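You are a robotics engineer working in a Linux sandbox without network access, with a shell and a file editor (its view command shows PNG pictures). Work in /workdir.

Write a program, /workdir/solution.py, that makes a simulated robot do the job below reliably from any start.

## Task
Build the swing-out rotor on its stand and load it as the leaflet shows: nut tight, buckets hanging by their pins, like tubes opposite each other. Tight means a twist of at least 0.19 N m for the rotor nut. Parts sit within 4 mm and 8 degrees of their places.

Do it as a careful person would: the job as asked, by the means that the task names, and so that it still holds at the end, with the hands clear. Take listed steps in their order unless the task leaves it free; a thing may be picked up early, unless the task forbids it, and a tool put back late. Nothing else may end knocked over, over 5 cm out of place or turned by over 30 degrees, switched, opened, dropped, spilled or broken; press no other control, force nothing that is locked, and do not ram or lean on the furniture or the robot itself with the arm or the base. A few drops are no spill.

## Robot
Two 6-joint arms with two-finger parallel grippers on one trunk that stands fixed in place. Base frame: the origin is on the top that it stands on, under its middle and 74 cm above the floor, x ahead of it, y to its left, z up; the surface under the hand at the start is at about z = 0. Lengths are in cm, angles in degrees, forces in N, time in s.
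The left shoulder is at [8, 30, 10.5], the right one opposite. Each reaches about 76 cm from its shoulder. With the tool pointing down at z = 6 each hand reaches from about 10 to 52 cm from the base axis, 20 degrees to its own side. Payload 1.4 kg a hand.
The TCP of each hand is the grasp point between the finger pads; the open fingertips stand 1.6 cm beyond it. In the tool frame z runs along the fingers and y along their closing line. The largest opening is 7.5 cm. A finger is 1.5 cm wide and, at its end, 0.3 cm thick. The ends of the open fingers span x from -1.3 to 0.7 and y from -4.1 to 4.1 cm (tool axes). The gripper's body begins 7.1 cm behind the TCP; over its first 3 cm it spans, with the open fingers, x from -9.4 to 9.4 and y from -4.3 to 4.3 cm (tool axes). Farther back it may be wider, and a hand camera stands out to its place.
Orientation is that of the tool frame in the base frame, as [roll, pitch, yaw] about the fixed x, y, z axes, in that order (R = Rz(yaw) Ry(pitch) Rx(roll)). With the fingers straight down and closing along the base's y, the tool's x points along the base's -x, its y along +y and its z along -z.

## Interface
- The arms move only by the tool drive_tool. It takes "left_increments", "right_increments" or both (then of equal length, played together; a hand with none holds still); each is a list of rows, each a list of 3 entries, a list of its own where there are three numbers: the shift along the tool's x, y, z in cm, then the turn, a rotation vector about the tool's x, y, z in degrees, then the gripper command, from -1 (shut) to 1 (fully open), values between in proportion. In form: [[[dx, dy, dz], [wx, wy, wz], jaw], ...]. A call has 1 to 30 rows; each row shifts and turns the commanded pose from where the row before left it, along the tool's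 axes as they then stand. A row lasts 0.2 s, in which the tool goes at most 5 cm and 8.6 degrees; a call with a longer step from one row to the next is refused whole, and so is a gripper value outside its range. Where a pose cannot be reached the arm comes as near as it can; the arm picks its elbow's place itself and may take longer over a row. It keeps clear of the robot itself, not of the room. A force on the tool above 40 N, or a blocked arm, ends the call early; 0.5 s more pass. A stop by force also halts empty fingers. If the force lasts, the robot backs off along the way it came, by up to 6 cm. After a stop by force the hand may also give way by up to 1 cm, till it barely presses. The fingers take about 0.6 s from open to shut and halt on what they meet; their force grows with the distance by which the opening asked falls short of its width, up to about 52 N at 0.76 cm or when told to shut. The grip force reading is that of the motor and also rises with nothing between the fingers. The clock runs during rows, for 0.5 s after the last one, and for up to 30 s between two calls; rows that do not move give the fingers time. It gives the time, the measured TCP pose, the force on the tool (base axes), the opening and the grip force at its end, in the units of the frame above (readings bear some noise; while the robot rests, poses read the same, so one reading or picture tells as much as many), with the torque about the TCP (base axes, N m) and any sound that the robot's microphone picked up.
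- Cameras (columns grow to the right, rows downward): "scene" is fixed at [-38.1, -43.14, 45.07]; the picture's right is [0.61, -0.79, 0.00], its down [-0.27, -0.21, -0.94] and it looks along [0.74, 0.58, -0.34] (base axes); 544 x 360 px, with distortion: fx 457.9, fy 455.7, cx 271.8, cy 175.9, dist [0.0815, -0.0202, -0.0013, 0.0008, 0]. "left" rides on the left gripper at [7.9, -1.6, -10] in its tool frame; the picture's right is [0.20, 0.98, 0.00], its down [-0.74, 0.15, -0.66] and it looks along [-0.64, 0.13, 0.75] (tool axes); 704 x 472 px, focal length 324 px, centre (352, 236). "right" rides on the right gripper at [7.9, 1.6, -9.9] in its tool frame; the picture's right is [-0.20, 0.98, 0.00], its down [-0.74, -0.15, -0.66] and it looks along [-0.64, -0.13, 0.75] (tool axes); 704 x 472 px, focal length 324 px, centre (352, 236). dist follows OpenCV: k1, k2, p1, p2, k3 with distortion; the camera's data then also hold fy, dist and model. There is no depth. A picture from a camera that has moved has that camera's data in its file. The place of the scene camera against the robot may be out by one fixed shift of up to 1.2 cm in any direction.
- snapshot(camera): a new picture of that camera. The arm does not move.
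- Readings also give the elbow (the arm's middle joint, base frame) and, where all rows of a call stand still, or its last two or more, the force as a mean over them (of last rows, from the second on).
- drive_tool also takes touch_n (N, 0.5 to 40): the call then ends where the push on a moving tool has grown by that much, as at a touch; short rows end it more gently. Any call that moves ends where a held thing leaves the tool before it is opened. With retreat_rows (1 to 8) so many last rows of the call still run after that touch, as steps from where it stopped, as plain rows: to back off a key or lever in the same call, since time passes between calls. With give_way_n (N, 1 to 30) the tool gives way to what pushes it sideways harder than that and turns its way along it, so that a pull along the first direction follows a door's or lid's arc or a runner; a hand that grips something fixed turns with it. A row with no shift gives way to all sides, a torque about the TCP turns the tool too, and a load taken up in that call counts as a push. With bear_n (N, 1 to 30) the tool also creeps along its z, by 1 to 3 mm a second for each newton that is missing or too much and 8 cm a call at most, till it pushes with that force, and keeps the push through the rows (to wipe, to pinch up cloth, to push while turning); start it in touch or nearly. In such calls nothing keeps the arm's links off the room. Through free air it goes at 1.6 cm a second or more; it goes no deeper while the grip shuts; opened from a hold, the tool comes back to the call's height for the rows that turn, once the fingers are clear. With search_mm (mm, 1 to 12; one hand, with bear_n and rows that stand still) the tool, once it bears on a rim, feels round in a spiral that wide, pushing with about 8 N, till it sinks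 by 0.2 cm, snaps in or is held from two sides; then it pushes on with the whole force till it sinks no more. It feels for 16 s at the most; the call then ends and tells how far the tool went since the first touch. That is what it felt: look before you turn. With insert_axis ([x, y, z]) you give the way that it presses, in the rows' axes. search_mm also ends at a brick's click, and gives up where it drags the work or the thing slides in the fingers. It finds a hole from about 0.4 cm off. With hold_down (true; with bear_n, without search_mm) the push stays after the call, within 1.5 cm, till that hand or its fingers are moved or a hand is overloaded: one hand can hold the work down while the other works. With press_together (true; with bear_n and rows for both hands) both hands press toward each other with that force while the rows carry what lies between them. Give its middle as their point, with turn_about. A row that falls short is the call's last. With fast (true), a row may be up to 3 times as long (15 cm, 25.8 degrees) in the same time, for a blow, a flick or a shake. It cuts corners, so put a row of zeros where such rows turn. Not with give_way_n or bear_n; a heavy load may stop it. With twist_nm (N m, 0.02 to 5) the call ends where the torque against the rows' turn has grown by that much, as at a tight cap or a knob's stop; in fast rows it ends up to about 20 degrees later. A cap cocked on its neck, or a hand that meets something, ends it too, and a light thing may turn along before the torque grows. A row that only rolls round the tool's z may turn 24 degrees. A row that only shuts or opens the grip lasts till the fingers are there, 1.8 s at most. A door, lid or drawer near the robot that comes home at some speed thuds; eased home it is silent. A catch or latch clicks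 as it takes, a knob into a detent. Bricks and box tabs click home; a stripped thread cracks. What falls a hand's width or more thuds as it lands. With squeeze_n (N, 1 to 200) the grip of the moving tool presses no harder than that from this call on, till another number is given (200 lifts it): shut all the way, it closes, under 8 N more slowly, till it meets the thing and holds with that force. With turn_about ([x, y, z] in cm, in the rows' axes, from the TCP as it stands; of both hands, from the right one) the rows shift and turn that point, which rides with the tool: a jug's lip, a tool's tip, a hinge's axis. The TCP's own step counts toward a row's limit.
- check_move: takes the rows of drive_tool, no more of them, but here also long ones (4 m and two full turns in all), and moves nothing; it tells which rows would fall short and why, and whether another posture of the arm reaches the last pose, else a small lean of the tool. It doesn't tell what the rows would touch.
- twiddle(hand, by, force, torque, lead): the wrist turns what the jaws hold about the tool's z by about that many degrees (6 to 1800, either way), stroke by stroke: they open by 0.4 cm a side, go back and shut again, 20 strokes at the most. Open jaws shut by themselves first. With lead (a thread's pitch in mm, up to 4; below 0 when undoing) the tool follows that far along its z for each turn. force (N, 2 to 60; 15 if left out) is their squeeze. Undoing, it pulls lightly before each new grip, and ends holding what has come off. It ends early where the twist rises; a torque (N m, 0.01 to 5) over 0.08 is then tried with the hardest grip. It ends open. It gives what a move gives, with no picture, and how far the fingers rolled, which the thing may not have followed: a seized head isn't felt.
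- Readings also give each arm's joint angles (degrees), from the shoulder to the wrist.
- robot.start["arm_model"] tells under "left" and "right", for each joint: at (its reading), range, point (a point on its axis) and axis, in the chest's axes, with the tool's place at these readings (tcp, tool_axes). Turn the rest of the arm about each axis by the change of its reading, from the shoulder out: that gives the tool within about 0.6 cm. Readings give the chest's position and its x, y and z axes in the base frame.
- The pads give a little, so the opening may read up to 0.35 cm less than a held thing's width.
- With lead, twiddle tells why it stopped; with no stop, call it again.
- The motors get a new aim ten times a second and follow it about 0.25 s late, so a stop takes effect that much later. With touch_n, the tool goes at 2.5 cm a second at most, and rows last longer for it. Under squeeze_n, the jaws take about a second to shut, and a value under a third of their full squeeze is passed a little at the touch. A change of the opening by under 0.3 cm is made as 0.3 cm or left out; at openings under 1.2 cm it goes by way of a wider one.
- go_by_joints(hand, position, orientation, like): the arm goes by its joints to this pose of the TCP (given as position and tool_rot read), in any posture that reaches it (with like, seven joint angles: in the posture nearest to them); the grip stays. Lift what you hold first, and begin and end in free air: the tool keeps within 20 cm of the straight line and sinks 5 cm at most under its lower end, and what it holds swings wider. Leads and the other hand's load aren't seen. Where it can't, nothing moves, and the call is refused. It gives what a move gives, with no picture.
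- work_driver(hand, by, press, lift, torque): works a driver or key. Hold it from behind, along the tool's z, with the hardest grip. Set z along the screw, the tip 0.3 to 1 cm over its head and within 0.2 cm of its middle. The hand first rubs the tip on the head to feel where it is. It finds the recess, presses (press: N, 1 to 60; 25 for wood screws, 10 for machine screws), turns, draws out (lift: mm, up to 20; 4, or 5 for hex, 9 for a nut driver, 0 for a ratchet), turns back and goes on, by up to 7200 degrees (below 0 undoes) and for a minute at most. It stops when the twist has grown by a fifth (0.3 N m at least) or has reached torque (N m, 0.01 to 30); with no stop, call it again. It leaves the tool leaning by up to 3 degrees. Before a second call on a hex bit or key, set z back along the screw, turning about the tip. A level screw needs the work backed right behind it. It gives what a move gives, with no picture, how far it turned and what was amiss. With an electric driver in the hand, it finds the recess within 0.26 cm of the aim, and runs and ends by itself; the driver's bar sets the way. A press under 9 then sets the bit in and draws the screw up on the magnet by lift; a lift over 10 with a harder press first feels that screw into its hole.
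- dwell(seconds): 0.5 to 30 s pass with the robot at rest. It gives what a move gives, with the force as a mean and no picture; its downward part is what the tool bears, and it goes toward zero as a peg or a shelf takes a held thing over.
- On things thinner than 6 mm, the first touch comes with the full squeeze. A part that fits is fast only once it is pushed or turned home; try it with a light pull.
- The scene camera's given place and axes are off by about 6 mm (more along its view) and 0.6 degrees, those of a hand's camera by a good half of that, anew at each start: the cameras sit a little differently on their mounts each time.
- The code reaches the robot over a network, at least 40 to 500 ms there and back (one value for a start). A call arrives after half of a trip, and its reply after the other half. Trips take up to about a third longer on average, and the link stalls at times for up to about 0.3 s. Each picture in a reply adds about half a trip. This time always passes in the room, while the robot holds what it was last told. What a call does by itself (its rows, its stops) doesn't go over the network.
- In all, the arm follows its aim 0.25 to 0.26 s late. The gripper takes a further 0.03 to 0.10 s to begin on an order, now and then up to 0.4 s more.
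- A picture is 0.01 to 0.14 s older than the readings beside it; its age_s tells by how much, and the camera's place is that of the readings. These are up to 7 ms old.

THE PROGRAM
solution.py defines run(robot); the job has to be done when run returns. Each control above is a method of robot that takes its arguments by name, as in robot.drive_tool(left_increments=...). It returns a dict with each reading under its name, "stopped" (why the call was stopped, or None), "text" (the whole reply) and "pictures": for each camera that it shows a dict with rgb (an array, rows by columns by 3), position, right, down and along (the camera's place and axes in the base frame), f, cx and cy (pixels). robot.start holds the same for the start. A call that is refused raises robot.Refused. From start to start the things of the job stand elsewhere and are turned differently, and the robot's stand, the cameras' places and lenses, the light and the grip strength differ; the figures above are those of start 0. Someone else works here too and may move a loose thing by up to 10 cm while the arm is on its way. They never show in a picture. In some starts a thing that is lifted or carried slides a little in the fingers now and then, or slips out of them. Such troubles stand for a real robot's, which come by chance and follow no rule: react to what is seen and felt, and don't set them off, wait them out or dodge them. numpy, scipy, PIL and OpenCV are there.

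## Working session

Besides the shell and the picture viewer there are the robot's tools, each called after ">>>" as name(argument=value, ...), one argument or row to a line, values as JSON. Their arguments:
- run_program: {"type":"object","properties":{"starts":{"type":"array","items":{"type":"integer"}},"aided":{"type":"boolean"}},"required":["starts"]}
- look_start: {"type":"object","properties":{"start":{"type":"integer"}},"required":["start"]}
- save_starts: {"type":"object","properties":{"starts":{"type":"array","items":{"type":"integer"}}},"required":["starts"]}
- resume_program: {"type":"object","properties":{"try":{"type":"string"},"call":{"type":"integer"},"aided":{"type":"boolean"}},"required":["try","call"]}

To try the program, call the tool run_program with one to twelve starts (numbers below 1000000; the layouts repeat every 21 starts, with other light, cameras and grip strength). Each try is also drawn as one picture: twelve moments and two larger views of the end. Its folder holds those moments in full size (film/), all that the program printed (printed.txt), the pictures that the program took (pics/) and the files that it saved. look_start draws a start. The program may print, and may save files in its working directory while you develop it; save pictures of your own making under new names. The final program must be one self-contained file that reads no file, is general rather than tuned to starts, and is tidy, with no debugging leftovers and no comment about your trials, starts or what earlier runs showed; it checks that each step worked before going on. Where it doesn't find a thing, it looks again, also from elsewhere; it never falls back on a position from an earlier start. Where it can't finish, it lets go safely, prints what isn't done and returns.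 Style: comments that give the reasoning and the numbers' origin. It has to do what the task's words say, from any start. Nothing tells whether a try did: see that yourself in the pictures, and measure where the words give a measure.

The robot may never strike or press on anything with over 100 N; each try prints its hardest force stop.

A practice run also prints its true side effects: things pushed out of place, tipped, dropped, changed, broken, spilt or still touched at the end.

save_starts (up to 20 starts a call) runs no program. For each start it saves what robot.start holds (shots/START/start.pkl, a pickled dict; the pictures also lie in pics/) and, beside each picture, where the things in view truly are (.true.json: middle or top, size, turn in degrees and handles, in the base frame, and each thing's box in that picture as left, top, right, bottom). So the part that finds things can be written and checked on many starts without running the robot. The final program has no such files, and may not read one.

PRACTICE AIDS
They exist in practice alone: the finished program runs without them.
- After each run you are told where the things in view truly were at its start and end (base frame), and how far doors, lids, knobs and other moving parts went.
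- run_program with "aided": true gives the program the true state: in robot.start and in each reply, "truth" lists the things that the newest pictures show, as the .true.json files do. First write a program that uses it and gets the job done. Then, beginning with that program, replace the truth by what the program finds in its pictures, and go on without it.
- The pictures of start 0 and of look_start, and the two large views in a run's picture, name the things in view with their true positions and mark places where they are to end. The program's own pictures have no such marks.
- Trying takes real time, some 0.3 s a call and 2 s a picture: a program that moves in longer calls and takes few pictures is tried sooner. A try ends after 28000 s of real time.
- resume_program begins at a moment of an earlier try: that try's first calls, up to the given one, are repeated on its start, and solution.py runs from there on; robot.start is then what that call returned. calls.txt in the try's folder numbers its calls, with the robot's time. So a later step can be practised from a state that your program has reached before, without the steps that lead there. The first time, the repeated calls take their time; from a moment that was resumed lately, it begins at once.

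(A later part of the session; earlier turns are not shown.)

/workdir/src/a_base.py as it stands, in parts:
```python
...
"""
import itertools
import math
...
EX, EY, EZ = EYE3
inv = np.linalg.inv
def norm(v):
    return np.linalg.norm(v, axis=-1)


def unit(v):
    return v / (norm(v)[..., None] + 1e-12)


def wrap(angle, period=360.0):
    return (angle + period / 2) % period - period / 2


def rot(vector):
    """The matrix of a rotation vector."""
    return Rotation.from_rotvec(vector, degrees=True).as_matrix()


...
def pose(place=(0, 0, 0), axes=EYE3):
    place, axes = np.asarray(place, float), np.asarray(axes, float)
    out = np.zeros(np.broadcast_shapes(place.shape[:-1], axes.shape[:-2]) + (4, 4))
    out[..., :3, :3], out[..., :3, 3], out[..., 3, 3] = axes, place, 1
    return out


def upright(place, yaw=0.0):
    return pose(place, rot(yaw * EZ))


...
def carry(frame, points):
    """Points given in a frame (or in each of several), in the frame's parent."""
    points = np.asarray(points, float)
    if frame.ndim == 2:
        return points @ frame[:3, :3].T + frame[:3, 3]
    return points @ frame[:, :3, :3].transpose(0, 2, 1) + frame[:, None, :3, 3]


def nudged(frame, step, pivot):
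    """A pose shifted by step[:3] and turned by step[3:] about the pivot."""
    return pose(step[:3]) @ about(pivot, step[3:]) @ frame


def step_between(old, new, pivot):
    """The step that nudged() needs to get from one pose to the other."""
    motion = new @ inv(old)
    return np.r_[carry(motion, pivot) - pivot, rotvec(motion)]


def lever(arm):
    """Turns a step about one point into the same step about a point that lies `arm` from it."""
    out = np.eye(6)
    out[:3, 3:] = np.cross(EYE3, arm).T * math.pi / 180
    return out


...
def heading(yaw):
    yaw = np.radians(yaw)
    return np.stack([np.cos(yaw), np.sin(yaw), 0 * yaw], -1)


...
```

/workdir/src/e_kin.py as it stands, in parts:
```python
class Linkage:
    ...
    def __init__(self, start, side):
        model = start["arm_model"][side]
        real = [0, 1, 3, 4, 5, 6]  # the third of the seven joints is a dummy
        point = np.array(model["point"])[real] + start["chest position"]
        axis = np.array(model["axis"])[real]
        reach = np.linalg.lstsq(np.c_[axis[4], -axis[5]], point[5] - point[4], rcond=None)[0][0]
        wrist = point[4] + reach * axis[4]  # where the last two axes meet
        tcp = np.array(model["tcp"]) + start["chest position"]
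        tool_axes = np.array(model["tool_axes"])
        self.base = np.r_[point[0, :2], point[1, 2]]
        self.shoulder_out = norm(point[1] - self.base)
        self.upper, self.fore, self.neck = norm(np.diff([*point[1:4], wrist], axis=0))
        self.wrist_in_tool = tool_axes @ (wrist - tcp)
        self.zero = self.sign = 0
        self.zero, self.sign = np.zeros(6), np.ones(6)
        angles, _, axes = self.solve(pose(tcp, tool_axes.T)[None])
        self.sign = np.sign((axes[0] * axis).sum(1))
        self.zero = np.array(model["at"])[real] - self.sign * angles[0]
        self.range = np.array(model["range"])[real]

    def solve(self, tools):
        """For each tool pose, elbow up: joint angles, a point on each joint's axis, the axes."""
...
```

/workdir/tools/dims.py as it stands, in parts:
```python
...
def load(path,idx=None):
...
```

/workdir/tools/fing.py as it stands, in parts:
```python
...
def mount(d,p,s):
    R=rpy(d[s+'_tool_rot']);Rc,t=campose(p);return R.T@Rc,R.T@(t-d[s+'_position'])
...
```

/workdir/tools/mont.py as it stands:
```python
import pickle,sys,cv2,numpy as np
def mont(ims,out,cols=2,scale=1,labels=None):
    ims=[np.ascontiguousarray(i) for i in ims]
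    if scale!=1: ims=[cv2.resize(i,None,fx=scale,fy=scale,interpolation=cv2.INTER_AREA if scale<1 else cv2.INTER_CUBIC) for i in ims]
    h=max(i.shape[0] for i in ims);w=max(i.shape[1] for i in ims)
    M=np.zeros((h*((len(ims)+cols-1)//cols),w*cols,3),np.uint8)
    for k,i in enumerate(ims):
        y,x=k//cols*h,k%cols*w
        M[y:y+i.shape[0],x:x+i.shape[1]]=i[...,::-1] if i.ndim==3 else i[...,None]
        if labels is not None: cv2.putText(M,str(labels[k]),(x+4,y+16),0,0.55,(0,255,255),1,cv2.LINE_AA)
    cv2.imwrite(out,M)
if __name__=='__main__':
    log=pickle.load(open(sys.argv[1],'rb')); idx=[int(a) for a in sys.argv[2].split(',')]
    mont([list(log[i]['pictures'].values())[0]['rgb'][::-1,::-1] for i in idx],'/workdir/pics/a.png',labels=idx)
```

View /workdir/pics/a.png

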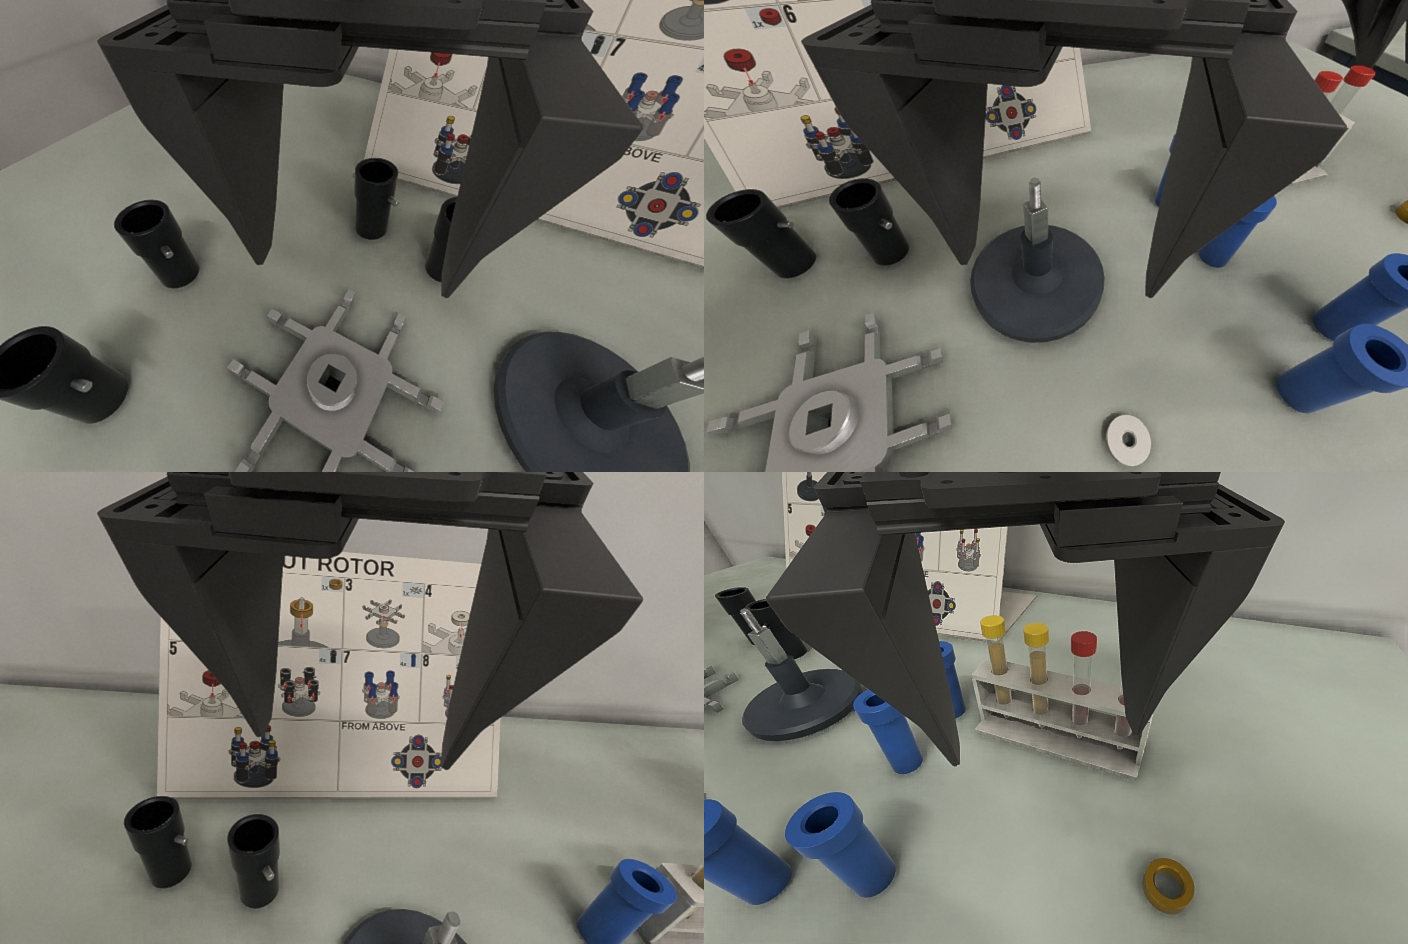

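```bash
cd /workdir; sed -i '/self.zero = self.sign = 0/d' src/e_kin.py
cat > src/b_shapes.py <<'E'
# ---------------------------------------------------------------------------- the parts' shapes
# The sizes were measured in close-up pictures of the parts.

def ring(radius, z, count, start=0.0, sweep=360.0):
    return radius * heading(start + sweep * (np.arange(count) + 0.5) / count) + z * EZ


def corners(half_x, half_y, z):
    return [(x * half_x, y * half_y, z) for x, y in ((1, 1), (-1, 1), (-1, -1), (1, -1), (1, 1))]


def slab(start, way, low, high):
    """Where a ray enters and leaves the space between two parallel planes."""
    way = np.where(abs(way) < 1e-9, 1e-9, way)
    a, b = (low - start) / way, (high - start) / way
    return np.minimum(a, b), np.maximum(a, b)


class Shape:
    """A kind of part: its edges, the solids that hide what lies behind it, and its colour."""

    def __init__(self, name, count, radius, height, colour=None, period=0.0, spacing=0.1):
        self.name, self.count, self.radius, self.height = name, count, radius, height
        self.colour = colour  # ranges of log(R/G), log(B/G) and log(G), against the table's
        self.period = period  # the turn after which it looks the same again; 0 if it is round
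        self.spacing = spacing
        self.middle = height / 2 * EZ
        self.fixed = np.zeros((0, 7))  # point, tangent, and 1 for an edge that shows the turn
        self.walls, self.drums, self.boxes = [], np.zeros((0, 3)), np.zeros((0, 2, 3))
        self.inside = self.outside = None

    def circle(self, radius, z, frame=np.eye(4), keyed=False):
        points = ring(radius, 0, int(2 * math.pi * radius / self.spacing))
        tangents = unit(np.cross(EZ, points)) @ frame[:3, :3].T
        self.fixed = np.r_[self.fixed, np.c_[carry(frame, points + z * EZ), tangents,
                                             np.full(len(points), keyed)]]
        return self

    def samples(self, a, b, keyed):
        count = max(2, int(norm(b - a) / self.spacing))
        return np.c_[a + np.outer((np.arange(count) + 0.5) / count, b - a),
                     np.tile([*unit(b - a), keyed], (count, 1))]

    def path(self, points, yaw=0.0):
        points = carry(upright((0, 0, 0), yaw), points)
        self.fixed = np.vstack([self.fixed, *(self.samples(a, b, True)
                                              for a, b in zip(points, points[1:]))])
        return self

    def drum(self, radius, low, high, rims=(True, True)):
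        self.walls.append((radius, low, high, np.eye(4), False))
        self.drums = np.r_[self.drums, [(radius, low, high)]]
        for z in itertools.compress((low, high), rims):
            self.circle(radius, z)
        return self

    def box(self, low, high, yaw=0.0):
        ends = carry(upright((0, 0, 0), yaw), [low, high])
        self.boxes = np.r_[self.boxes, [[ends.min(0), ends.max(0)]]]
        return self

    def probes(self, inside, foot, head, bottom=0.0):
        """Points that show its colour and points that do not, for a view along its own x."""
        sides = [(0, s * (r + 0.55), z) for s in (1, -1)
                 for r, z in np.linspace((foot, bottom), (head, self.height), 5)]
        self.inside = np.vstack([ring(r, z, 8) for r, z in inside])
        self.outside = np.r_[ring(head + 0.7, self.height, 5, -75, 150), sides,
                             ring(foot + 0.7, bottom, 5, 105, 150)]
        return self

    def edges(self, eye):
        """The fixed edges, and the outlines of the round walls as seen from the eye."""
        found = [self.fixed]
        for radius, low, high, frame, keyed in self.walls:
            x, y, _ = carry(inv(frame), eye)
            if math.hypot(x, y) > radius:
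                graze = math.acos(radius / math.hypot(x, y))
                for foot in radius * heading(np.degrees(math.atan2(y, x) + np.r_[graze, -graze])):
                    found.append(self.samples(*carry(frame, foot + np.outer((low, high), EZ)),
                                              keyed))
        return np.vstack(found)

    def hides(self, points, eye, margin):
        """Which points its solids, grown by the margin, hide from the eye."""
        way = eye - points
        radius, low, high = self.drums.T[:, :, None]
        a = (way[:, :2] ** 2).sum(1) + 1e-12
        b = (points[:, :2] * way[:, :2]).sum(1)
        root = b * b - a * ((points[:, :2] ** 2).sum(1) - (radius + margin) ** 2)
        half = np.sqrt(np.maximum(root, 0))
        enter, leave = slab(points[:, 2], way[:, 2], low - margin, high + margin)
        hidden = (np.maximum(np.maximum(enter, (-b - half) / a), 0)
                  < np.minimum(np.minimum(leave, (half - b) / a), 1)).any(0)
        enter, leave = slab(points, way, self.boxes[:, :1] - margin, self.boxes[:, 1:] + margin)
        return hidden | (np.maximum(enter.max(2), 0) < np.minimum(leave.min(2), 1)).any(0)


SHOULDER, SHAFT_TOP, STUD_TOP = 6.6, 10.25, 12.5  # heights on the stand
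FORK_RADIUS, FORK_FLOOR, PIN_HEIGHT, PIN_RADIUS = 6.36, 0.45, 5.8, 0.3
PALE = ((0.018, 0.09), (0.0, 0.09))  # bare metal is neutral, and the table a little green


def make_stand():
    stand = Shape("stand", 1, 6.2, STUD_TOP, ((-0.14, 0.05), (0.05, 0.24), (-1.6, -0.5)), 90)
    stand.drum(6.2, 0, 1.2).circle(5.8, 1.62).drum(1.28, 2.9, SHOULDER + 0.05, (False, True))
    stand.drums = np.r_[stand.drums, [(5.8, 0, 1.6), (1.7, 0, 2.3)]]
    stand.drum(0.375, SHAFT_TOP, STUD_TOP - 0.1, (False, False)).circle(0.3, STUD_TOP)
    stand.box((-0.67, -0.67, SHOULDER), (0.67, 0.67, SHAFT_TOP))
    for yaw in range(0, 360, 90):
        stand.path([(0.67, 0.67, SHOULDER + 0.05), (0.67, 0.67, SHAFT_TOP)], yaw)
        for z in (SHOULDER + 0.05, SHAFT_TOP):
            stand.path([(0.67, -0.67, z), (0.67, 0.67, z)], yaw)
    stand.inside = np.r_[ring(5.2, 1.6, 16), ring(3, 1.6, 8), ring(0.7, 5.5, 4)]
    stand.outside = np.r_[ring(7.2, 1.4, 6, 20, 70), ring(7.2, 1.4, 6, -90, 70),
                          ring(7.2, 0, 12, 90, 180)]
    return stand


def make_rotor():
    rotor = Shape("rotor", 1, 8.2, 2.6, (*PALE, (-0.55, 0.35)), 90, 0.13)
    rotor.drum(1.78, 1.2, 2.55, (False, False)).circle(1.72, 2.6)
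    rotor.box((-3.6, -3.6, 0), (3.6, 3.6, 1.18))
    inside, outside = [], []
    for yaw in range(0, 360, 90):
        rotor.path([(0.725, -0.725, 2.6), (0.725, 0.725, 2.6)], yaw)
        rotor.path([(3.6, -1.9, 1.18), (3.6, 1.9, 1.18)], yaw)
        for y, (x0, x1) in itertools.product((2.455, -2.455), ((3.6, 5.89), (6.83, 7.7))):
            block = np.add(corners((x1 - x0) / 2, 0.358, 1.16), ((x0 + x1) / 2, y, 0))
            rotor.path(block if x0 > 4 else block[[2, 3, 0, 1]], yaw)
            rotor.box((x0, y - 0.35, 0), (x1, y + 0.35, 1.16), yaw)
        turn = upright((0, 0, 0), yaw)
        inside += [carry(turn, [(x, y, 0.8) for x in (2.6, 4.4, 5.4, 7.2) for y in (2.45, -2.45)])]
        outside += [carry(turn, [(5.2, 0, 0.6), (6.4, 0.9, 0.6), (6.4, -0.9, 0.6), (7.6, 0, 0.6),
                                 (4.5, 4.5, 0.6), (6.5, 4, 0.6), (6.5, -4, 0.6), (9, 2.45, 0.6)])]
    rotor.inside, rotor.outside = np.vstack(inside), np.vstack(outside)
    return rotor


def make_bucket():
    bucket = Shape("bucket", 4, 2.0, 8.0, ((-0.3, 0.3), (-0.3, 0.35), (-9, -0.8)), 180)
    bucket.drum(1.754, 0.1, 5.31, (True, False)).drum(2.0, 5.31, 8.0).circle(1.63, 8.0)
    for side in (90, -90):
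        pin = pose(PIN_HEIGHT * EZ, rot(side * EX))
        bucket.walls.append((0.29, 2.0, 2.9, pin, True))
        bucket.circle(0.29, 2.9, pin, keyed=True)
    return bucket.probes([(1.3, 0.7), (1.3, 3), (1.5, 5.5), (1.5, 7.7)], 1.75, 2.0)


def make_tube(name, colour):
    tube = Shape(name, 2, 1.1, 11.9, colour)
    tube.drum(1.08, 10.69, 11.9).drum(0.745, 2.0, 10.69, (False, False))
    tube.middle = 11.3 * EZ
    return tube.probes([(0.6, 11.0), (0.6, 11.7)], 1.0, 1.0, bottom=10.7)


def make_leaflet():
    """An easel whose printed face looks along its own -y and leans back by 20 degrees."""
    leaflet = Shape("leaflet", 1, 23.0, 26.5, ((0.06, 0.2), (-0.1, 0.06), (-0.5, 0.7)), 360, 0.4)
    foot, top = np.array([0, -9.65, 0.05]), np.array([0, 0, 26.5])

    def face(across, up):
        return foot + up * (top - foot) + across * EX

    leaflet.path([face(-21, 0.7), face(-21, 0), face(21, 0), face(21, 0.7)])
    leaflet.inside = np.array([face(x, 0.04) for x in np.linspace(-20, 20, 12)]
                              + [face(x, up) for x in (-20, 20) for up in (0.1, 0.17, 0.24, 0.3)])
    leaflet.outside = np.array([face(x, 0) - 1.5 * EY for x in np.linspace(-20, 20, 12)]
                               + [face(x, up) for x in (-22.5, 22.5) for up in (0, 0.1, 0.2, 0.3)])
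    for up in np.arange(0.05, 1, 0.1):
        leaflet.box((-21, -9.65 * (1 - up) + 0.5, 0), (21, 9.65 * (1 - up), 26.5 * up))
    return leaflet


YELLOW, RED = ((0.1, 0.45), (-1.6, -0.4)), ((0.55, 1.7), (-0.45, 0.15))
STAND, ROTOR, BUCKET, LEAFLET = make_stand(), make_rotor(), make_bucket(), make_leaflet()
COLLAR = Shape("collar", 1, 1.7, 1.2, (*YELLOW, (-1.5, 0.1))).drum(1.7, 0, 1.2).circle(1.12, 1.2)
COLLAR.probes([(1.4, 1.2), (1.4, 0.7)], 1.7, 1.7)
WASHER = Shape("washer", 1, 1.5, 0.8, (*PALE, (-0.3, 0.9))).drum(1.5, 0, 0.8).circle(0.42, 0.8)
WASHER.probes([(1.1, 0.8), (0.8, 0.8)], 1.5, 1.5)
NUT = Shape("nut", 1, 1.6, 1.8, (*RED, (-2.4, -0.7))).drum(1.56, 0, 1.8).circle(0.39, 1.8)
NUT.probes([(1.1, 1.8), (1.1, 0.6)], 1.6, 1.6)
SLEEVE = Shape("sleeve", 4, 1.8, 8.6, ((-0.9, -0.18), (0.3, 0.9), (-2, 0.3)))
SLEEVE.drum(1.463, 0.2, 7.25, (False, False)).drum(1.8, 7.25, 8.6).circle(0.864, 8.6)
SLEEVE.probes([(1.0, 1), (1.0, 3.5), (1.0, 6), (1.35, 8.5)], 1.46, 1.8)
RED_TUBE = make_tube("red tube", (*RED, (-1.8, -0.3)))
YELLOW_TUBE = make_tube("yellow tube", (*YELLOW, (-0.7, 0.7)))
TUBES = (RED_TUBE, YELLOW_TUBE)
TUBE_FOOT = 0.6  # the rack's floor
PARTS = (STAND, SLEEVE, BUCKET, ROTOR, *TUBES, NUT, COLLAR, WASHER)

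# The fingers in the tool frame, as (x, distance outward from the pad, z).
OPEN = 7.5
FINGER_OUTLINE = np.array([(-3.377, 0, -2.3), (-0.724, 0, 1.392), (0.498, 0, 1.502),
                           (0.65, 0.233, 1.431), (0.74, 0.668, -1.405), (0.851, 2.06, -5.0)])
FINGER_SOLIDS = (np.r_[FINGER_OUTLINE[:5], [(0.75, 0, -2.3)]],
                 np.r_[FINGER_OUTLINE[[0, 4, 5]], [(0.85, 2.45, -6.1), (0.75, 0, -6.8),
                                                   (-9, 0, -6.5), (-4, 2.45, -6.8)]])


def on_fingers(points, gap):
    return [(points + gap / 2 * EY) * (1, side, 1) for side in (1, -1)]


FINGERS = Shape("fingers", 1, 8.0, 0.0, period=360)
FINGERS.path(on_fingers(FINGER_OUTLINE, OPEN)[0]).path(on_fingers(FINGER_OUTLINE, OPEN)[1])

E
cat > src/c_picture.py <<'E'
# ---------------------------------------------------------------------------- pictures

PIXEL_NOISE = 0.4  # of one edge sample; generous, as neighbours err alike
Fit = collections.namedtuple("Fit", "step info pull quality share count")


def camera_pose(data):
    axes = np.array([data["right"], data["down"], data["along"]]).T
    return pose(data["position"], Rotation.from_matrix(axes).as_matrix())


def pick_pixels(image, pixels, interpolation=cv2.INTER_LINEAR, beyond=None):
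    """The image's values at pixels of any array shape."""
    flat = np.clip(pixels, -9, 9000).astype(np.float32).reshape(-1, 2)
    grid = np.resize(flat, (len(flat) // 512 + 1, 512, 2))  # remap() takes no long rows
    border = cv2.BORDER_REPLICATE if beyond is None else cv2.BORDER_CONSTANT
    values = cv2.remap(image, grid, None, interpolation, None, border, beyond or 0)
    return values.reshape(-1, *image.shape[2:])[:len(flat)].reshape(pixels.shape[:-1]
                                                                    + image.shape[2:])


class Picture:
    """A hand camera's picture, with the means to measure parts in it."""

    def __init__(self, data, eye, gap):
        self.eye, self.gap = eye, gap
        self.focal, self.centre = data["f"], np.array([data["cx"], data["cy"]]) - 0.5
        self.read = camera_pose(data) @ inv(eye.given_mount)
        self.camera = None  # its true pose, as the map has it
        rgb = np.asarray(data["rgb"], np.float32)
        if np.any(data.get("dist", 0)):
            lens = np.array([[self.focal, 0, self.centre[0]], [0, self.focal, self.centre[1]], EZ])
            rgb = cv2.undistort(rgb, lens, np.array(data["dist"], float))
        self.size = np.array(rgb.shape[1::-1])
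        # The root evens out the grain between dark and bright parts.
        self.image = cv2.GaussianBlur(np.sqrt(rgb * 255), (0, 0), 0.7)
        smooth = cv2.GaussianBlur(self.image, (0, 0), 1.0)
        slopes = np.stack([cv2.Sobel(smooth, -1, k, 1 - k, scale=1 / 8) for k in (1, 0)], -1)
        strongest = (slopes ** 2).sum(-1).argmax(-1)
        self.slope = np.take_along_axis(slopes, strongest[..., None, None], 2)[:, :, 0]
        self.grain = max(1.5, 4 * float(np.median(norm(self.slope[::4, ::4]))))
        light = np.log(cv2.GaussianBlur(rgb, (0, 0), 1.2) + 4)
        self.tone = np.dstack([light[..., 0] - light[..., 1], light[..., 2] - light[..., 1],
                               light[..., 1]])
        self.table_tone = None
        self.colours = {}
        self.mask = None

    def project(self, points, camera=None):
        camera = self.camera if camera is None else camera
        local = (points - camera[:3, 3]) @ camera[:3, :3]
        return local[..., :2] / np.maximum(local[..., 2:], 0.05) * self.focal + self.centre

    def mask_hand(self):
        """Marks the pixels that the hand itself covers."""
        mask = np.zeros(self.size[::-1], np.uint8)
        body = np.array(corners(4.2, 6.6, -6.9)) - 4.9 * EX
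        solids = [s for solid in FINGER_SOLIDS for s in on_fingers(solid, self.gap)]
        for solid in [*solids, np.r_[body, body - 2 * EZ, body * (0.4, 1, 1) - 2.8 * EZ]]:
            pixels = np.clip(self.project(solid, self.eye.mount), -4000, 4000)
            cv2.fillConvexPoly(mask, cv2.convexHull(pixels.round().astype(np.int32)), 1)
        self.mask = cv2.dilate(mask, np.ones((9, 9), np.uint8))
        self.mask[:3] = self.mask[-3:] = self.mask[:, :3] = self.mask[:, -3:] = 1

    def shows(self, pixels):
        return pick_pixels(self.mask, pixels, cv2.INTER_NEAREST, beyond=1) == 0

    def table_colour(self):
        """The median tone where the table should be; the greenest half of that is the table."""
        pixels = self.project(TABLE_GRID[::7])
        tones = pick_pixels(self.tone, pixels[self.shows(pixels)])
        if len(tones) < 30:
            return np.median(self.tone[::8, ::8].reshape(-1, 3), 0)
        tones = tones[tones[:, 2] > np.percentile(tones[:, 2], 90) - 0.45]
        green = tones[:, 0] + tones[:, 1]
        return np.median(tones[green <= np.percentile(green, 70)], 0)

    def colour(self, shape):
        """From 0 to 1, how much each pixel has the shape's colour; NaN where the hand is."""
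        if shape not in self.colours:
            low, high = np.array(shape.colour, np.float32).T
            tone = self.tone - self.table_tone.astype(np.float32)
            within = np.minimum(tone - low, high - tone) / np.float32([0.02, 0.02, 0.1])
            within = np.minimum(np.minimum(within[..., 0], within[..., 1]), within[..., 2])
            self.colours[shape] = np.where(self.mask, np.nan, np.clip(within + 0.5, 0, 1))
        return self.colours[shape]

    def colour_match(self, shape, frames):
        """For each pose: how much more of its colour is inside the outline than around it."""
        means = []
        for probes in (shape.inside, shape.outside):
            values = pick_pixels(self.colour(shape), self.project(carry(frames, probes)),
                                 cv2.INTER_NEAREST, beyond=math.nan)
            shown = np.isfinite(values).sum(-1)
            means.append(np.nansum(values, -1) / np.maximum(shown, 1))
            means[-1] = np.where(shown > 0.45 * len(probes), means[-1], np.nan)
        return means[0] - means[1]

    def outline(self, shape, frame, others=(), keyed=True, masked=True):
        """The edge samples in view, some 3 pixels apart, and their share of an unhidden part's."""
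        eye = self.camera[:3, 3]
        own_eye = carry(inv(frame), eye)
        stride = 3 * norm(own_eye - shape.middle) / self.focal / shape.spacing
        edges = shape.edges(own_eye)
        edges = edges[np.unique(np.arange(0, len(edges), max(stride, 1)).astype(int))]
        edges = edges[~shape.hides(edges[:, :3], own_eye, -0.025) & (edges[:, 6] <= keyed)]
        points = carry(frame, edges[:, :3])
        seen = self.shows(self.project(points)) if masked else np.ones(len(points), bool)
        for other, other_frame in others:
            back = inv(other_frame)
            seen[seen] = ~other.hides(carry(back, points[seen]), carry(back, eye), 0.06)
        return edges[seen], seen.sum() / max(len(seen), 1)

    def linearise(self, edges, frame, pivot):
        """Pixels and normals of edge samples, and how a step of the part moves them across."""
        points = carry(frame, edges[:, :3])
        pixels = self.project(points)
        along = unit(self.project(points + 0.01 * edges[:, 3:6] @ frame[:3, :3].T) - pixels)
        normals = along[:, ::-1] * (-1, 1)
        depth = np.maximum((points - self.camera[:3, 3]) @ self.camera[:3, 2], 1)
        push = np.c_[self.focal * normals, -(normals * (pixels - self.centre)).sum(1)]
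        push = push @ self.camera[:3, :3].T / depth[:, None]
        return pixels, normals, np.c_[push, np.radians(np.cross(points - pivot, push))]

    def find_edges(self, pixels, normals, reach):
        """Offset along the normal and strength of the edge that best matches each sample."""
        offsets = np.arange(-reach - 1, reach + 1.01, 0.5)
        line = pixels[:, None] + offsets[:, None] * normals[:, None]
        aside = 1.2 * normals[:, None, ::-1] * (-1, 1)
        profile = pick_pixels(self.image, np.array([line - aside, line, line + aside]),
                              cv2.INTER_CUBIC).mean(0)
        slope = np.sqrt(((profile[:, 2:] - profile[:, :-2]) ** 2).mean(2))
        before, here, after, offsets = slope[:, :-2], slope[:, 1:-1], slope[:, 2:], offsets[2:-2]
        here_is_peak = (here >= before) & (here > after) & (here > self.grain)
        merit = here_is_peak * np.sqrt(here) * np.exp(-0.5 * (offsets / (0.6 * reach)) ** 2)
        exact = offsets + 0.25 * (before - after) / np.minimum(before - 2 * here + after, -1e-6)
        best = np.arange(len(pixels)), merit.argmax(1)
        return exact[best] * here_is_peak[best], here[best] * here_is_peak[best]

    def best_shift(self, pixels, normals, reach):
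        """The shift in the picture that lays the samples on the most edges."""
        steps = np.arange(-reach, reach + 1, 2.0)
        shifts = np.stack(np.meshgrid(steps, steps), -1).reshape(-1, 2)
        few = slice(None, None, len(pixels) // 150 + 1)
        slopes = pick_pixels(self.slope, pixels[few] + shifts[:, None])
        across = abs((slopes * normals[few]).sum(-1))
        lengthwise = abs((slopes * normals[few, ::-1] * (-1, 1)).sum(-1))
        merit = np.clip(across - lengthwise, 0, 3 * self.grain).mean(1)
        return shifts[(merit * np.exp(-0.15 * (norm(shifts) / reach) ** 2)).argmax()]

    def fit(self, shape, frame, spread, others=(), keyed=True, masked=True):
        """Fits a shape to the edges, from a pose whose error has the covariance `spread`.

        The result's step, about the shape's middle, leads to the fitted pose; info and pull are
        the normal equations of the picture alone. None means that too little is in view.
        """
        pivot = carry(frame, shape.middle)
        prior, step = inv(spread + 1e-6 * np.eye(6)), np.zeros(6)
        for stage, reach in enumerate((0, 5, 4, 3, 2, 2)):
            now = nudged(frame, step, pivot)
            if stage in (0, 1, 3):
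                edges, share = self.outline(shape, now, others, keyed, masked)
                if len(edges) < 16:
                    return None
            pixels, normals, moves = self.linearise(edges, now, pivot + step[:3])
            if reach:
                offsets, strength = self.find_edges(pixels, normals, reach)
            else:
                doubt = math.sqrt(np.percentile(((moves @ spread) * moves).sum(1), 90))
                if doubt < 1.5:
                    continue
                offsets = normals @ self.best_shift(pixels, normals, min(3 * doubt // 2 * 2, 50))
                strength = np.full(len(edges), 0.3 * self.grain)
            offsets = offsets + moves @ step
            for _ in range(4):  # reweighted least squares, so that stray edges lose their say
                miss = offsets - moves @ step
                weight = np.minimum(strength / (4 * self.grain), 1) / PIXEL_NOISE ** 2
                weight = weight / (1 + (miss / (0.25 * reach)) ** 2) if reach else weight
                info, pull = (moves.T * weight) @ moves, (moves.T * weight) @ offsets
                step = np.linalg.solve(info + prior, pull)
        quality = np.mean((strength > 0) & (abs(offsets - moves @ step) < 0.8))
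        return Fit(step, info, pull, quality, share, len(edges))

    def find_turn(self, shape, frame, others):
        """The turn at which the pins or the square shaft match; None where it is not clear."""
        turns = np.arange(0, shape.period, 2.5)
        merits = np.zeros(len(turns))
        for k, turn in enumerate(turns):
            turned = frame @ upright((0, 0, 0), turn)
            edges = self.outline(shape, turned, others)[0]
            edges = edges[edges[:, 6] > 0]
            if len(edges):
                offsets, strength = self.find_edges(*self.linearise(edges, turned, EZ)[:2], 2)
                merits[k] = np.sum(np.minimum(strength / (3 * self.grain), 1)
                                   * np.exp(-(offsets / 0.9) ** 2) - 0.25)
        best = merits.argmax()
        rival = merits[abs(wrap(turns - turns[best], shape.period)) > 14].max()
        return turns[best] if merits[best] > max(3, 1.4 * rival + 1) else None


class Eye:
    """A hand camera's place on its gripper, which the open fingers' outline tells."""

    # The mounts are off by some 3 mm and 0.3 degrees.
    SPREAD = np.diag([0.35, 0.35, 0.35, 0.35, 0.35, 0.35]) ** 2

    def __init__(self, data, tool):
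        self.given_mount = self.mount = inv(tool) @ camera_pose(data)
        self.info, self.pull = inv(self.SPREAD), np.zeros(6)
        self.tones = []

    def calibrate(self, picture):
        picture.camera = self.given_mount
        shift = lever(-self.given_mount[:3, 3])
        fit = picture.fit(FINGERS, np.eye(4), shift @ self.SPREAD @ shift.T, masked=False)
        if fit and fit.quality > 0.5:
            self.info, self.pull = self.info + shift.T @ fit.info @ shift, self.pull + shift.T @ fit.pull
            step = shift @ np.linalg.solve(self.info, self.pull)
            self.mount = inv(nudged(np.eye(4), step, np.zeros(3))) @ self.given_mount


# The part of the table where the job's things may stand, in steps of 0.5 cm.
TABLE_X, TABLE_Y = np.arange(-12, 85, 0.5), np.arange(-58, 80, 0.5)
TABLE_GRID = np.stack(np.meshgrid(TABLE_X, TABLE_Y, [0.0], indexing="ij"), -1).reshape(-1, 3)

E
sed -i 's/^import itertools/import collections\nimport itertools/' src/a_base.py
cat > tools/build.py <<'E'
import glob,sys,os
def source(dev=False):
    return '\n\n\n'.join(open(f).read().strip('\n') for f in sorted(glob.glob('/workdir/src/[a-y]_*.py')))+'\n'
if __name__=='__main__':
    s=source()
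    for extra in sys.argv[1:]: s+='\n\n'+open(extra).read()
    compile(s,'solution.py','exec');open('/workdir/solution.py','w').write(s);print(len(s.splitlines()),'lines')
E
cat > tools/env.py <<'E'
import sys,glob,pickle,json,time;sys.path.append('/workdir/tools')
from mont import mont
for _f in sorted(glob.glob('/workdir/src/[a-y]_*.py')): exec(compile(open(_f).read(),_f,'exec'))
np.set_printoptions(suppress=True,linewidth=200,precision=2)
def read_pose(d,s): return pose(d[s+'_position'],Rotation.from_euler('xyz',d[s+'_tool_rot'],degrees=True).as_matrix())
E
python3 - <<'E'
exec(open('/workdir/tools/env.py').read())
ims=[]
log9=pickle.load(open('runs/004_start9/log.pkl','rb'))
for s in (21,24,27,30):
  st,log=pickle.load(open(f'runs/007_start{s}/log.pkl','rb'))
  for side in('left','right'):
    eye=Eye(st['pictures'][side],read_pose(st,side));o=[]
    for e in [x for x in log if x['cam']==side][:4]:
        t=time.time();p=Picture(e['pictures'][side],eye,7.5);t1=time.time();eye.calibrate(p);t2=time.time()
        o.append(step_between(eye.given_mount,eye.mount,eye.mount[:3,3]))
    print(s,side,o[0],o[-1],'grain %.2f'%p.grain,'%.3f %.3f'%(t1-t,t2-t1))
    if s==24:
        p.mask_hand();im=e['pictures'][side]['rgb'].copy();im[p.mask>0,0]+=60;ims.append(im[::-1,::-1])
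d=pickle.load(open('shots/9/start.pkl','rb'));eye=Eye(d['pictures']['left'],read_pose(d,'left'))
eye.calibrate(Picture(d['pictures']['left'],eye,7.5))
for i in (13,14):
    e=log9[i];p=Picture(e['pictures']['left'],eye,e['read']['left_finger_gap']);p.mask_hand();im=e['pictures']['left']['rgb'].copy();im[p.mask>0,0]+=60;ims.append(im[::-1,::-1])
mont(ims,'pics/a.png',scale=0.7)
E
```

```text
21 left [ 0.01  0.06  0.21  0.08 -0.06  0.06] [ 0.02  0.08  0.23  0.11 -0.1   0.15] grain 2.21 0.035 0.016
21 right [-0.71 -0.26  0.59 -0.26  0.16  0.22] [-0.75 -0.14  0.51 -0.09  0.46  0.71] grain 2.10 0.033 0.016
24 left [-0.13  0.14  0.11  0.57  0.06  0.23] [-0.14  0.12  0.13  0.51  0.08  0.16] grain 2.41 0.034 0.016
24 right [ 0.17 -0.29  0.04  0.38 -0.1   0.28] [ 0.18 -0.33  0.04  0.32 -0.12  0.15] grain 1.64 0.032 0.017
27 left [-0.08  0.15 -0.06  0.21 -0.01  0.37] [-0.09  0.14 -0.05  0.22 -0.01  0.29] grain 3.05 0.033 0.018
27 right [ 0.28 -0.37 -0.2  -0.05 -0.1  -0.01] [ 0.28 -0.36 -0.21 -0.04 -0.08  0.04] grain 2.04 0.035 0.015
30 left [ 0.34  0.06 -0.56  0.35 -0.15 -0.12] [ 0.34  0.03 -0.53  0.28 -0.17 -0.25] grain 3.66 0.040 0.015
30 right [-0.27 -0.37 -0.18 -0.47  0.01  0.44] [-0.27 -0.39 -0.17 -0.52 -0.02  0.4 ] grain 2.09 0.033 0.017
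```

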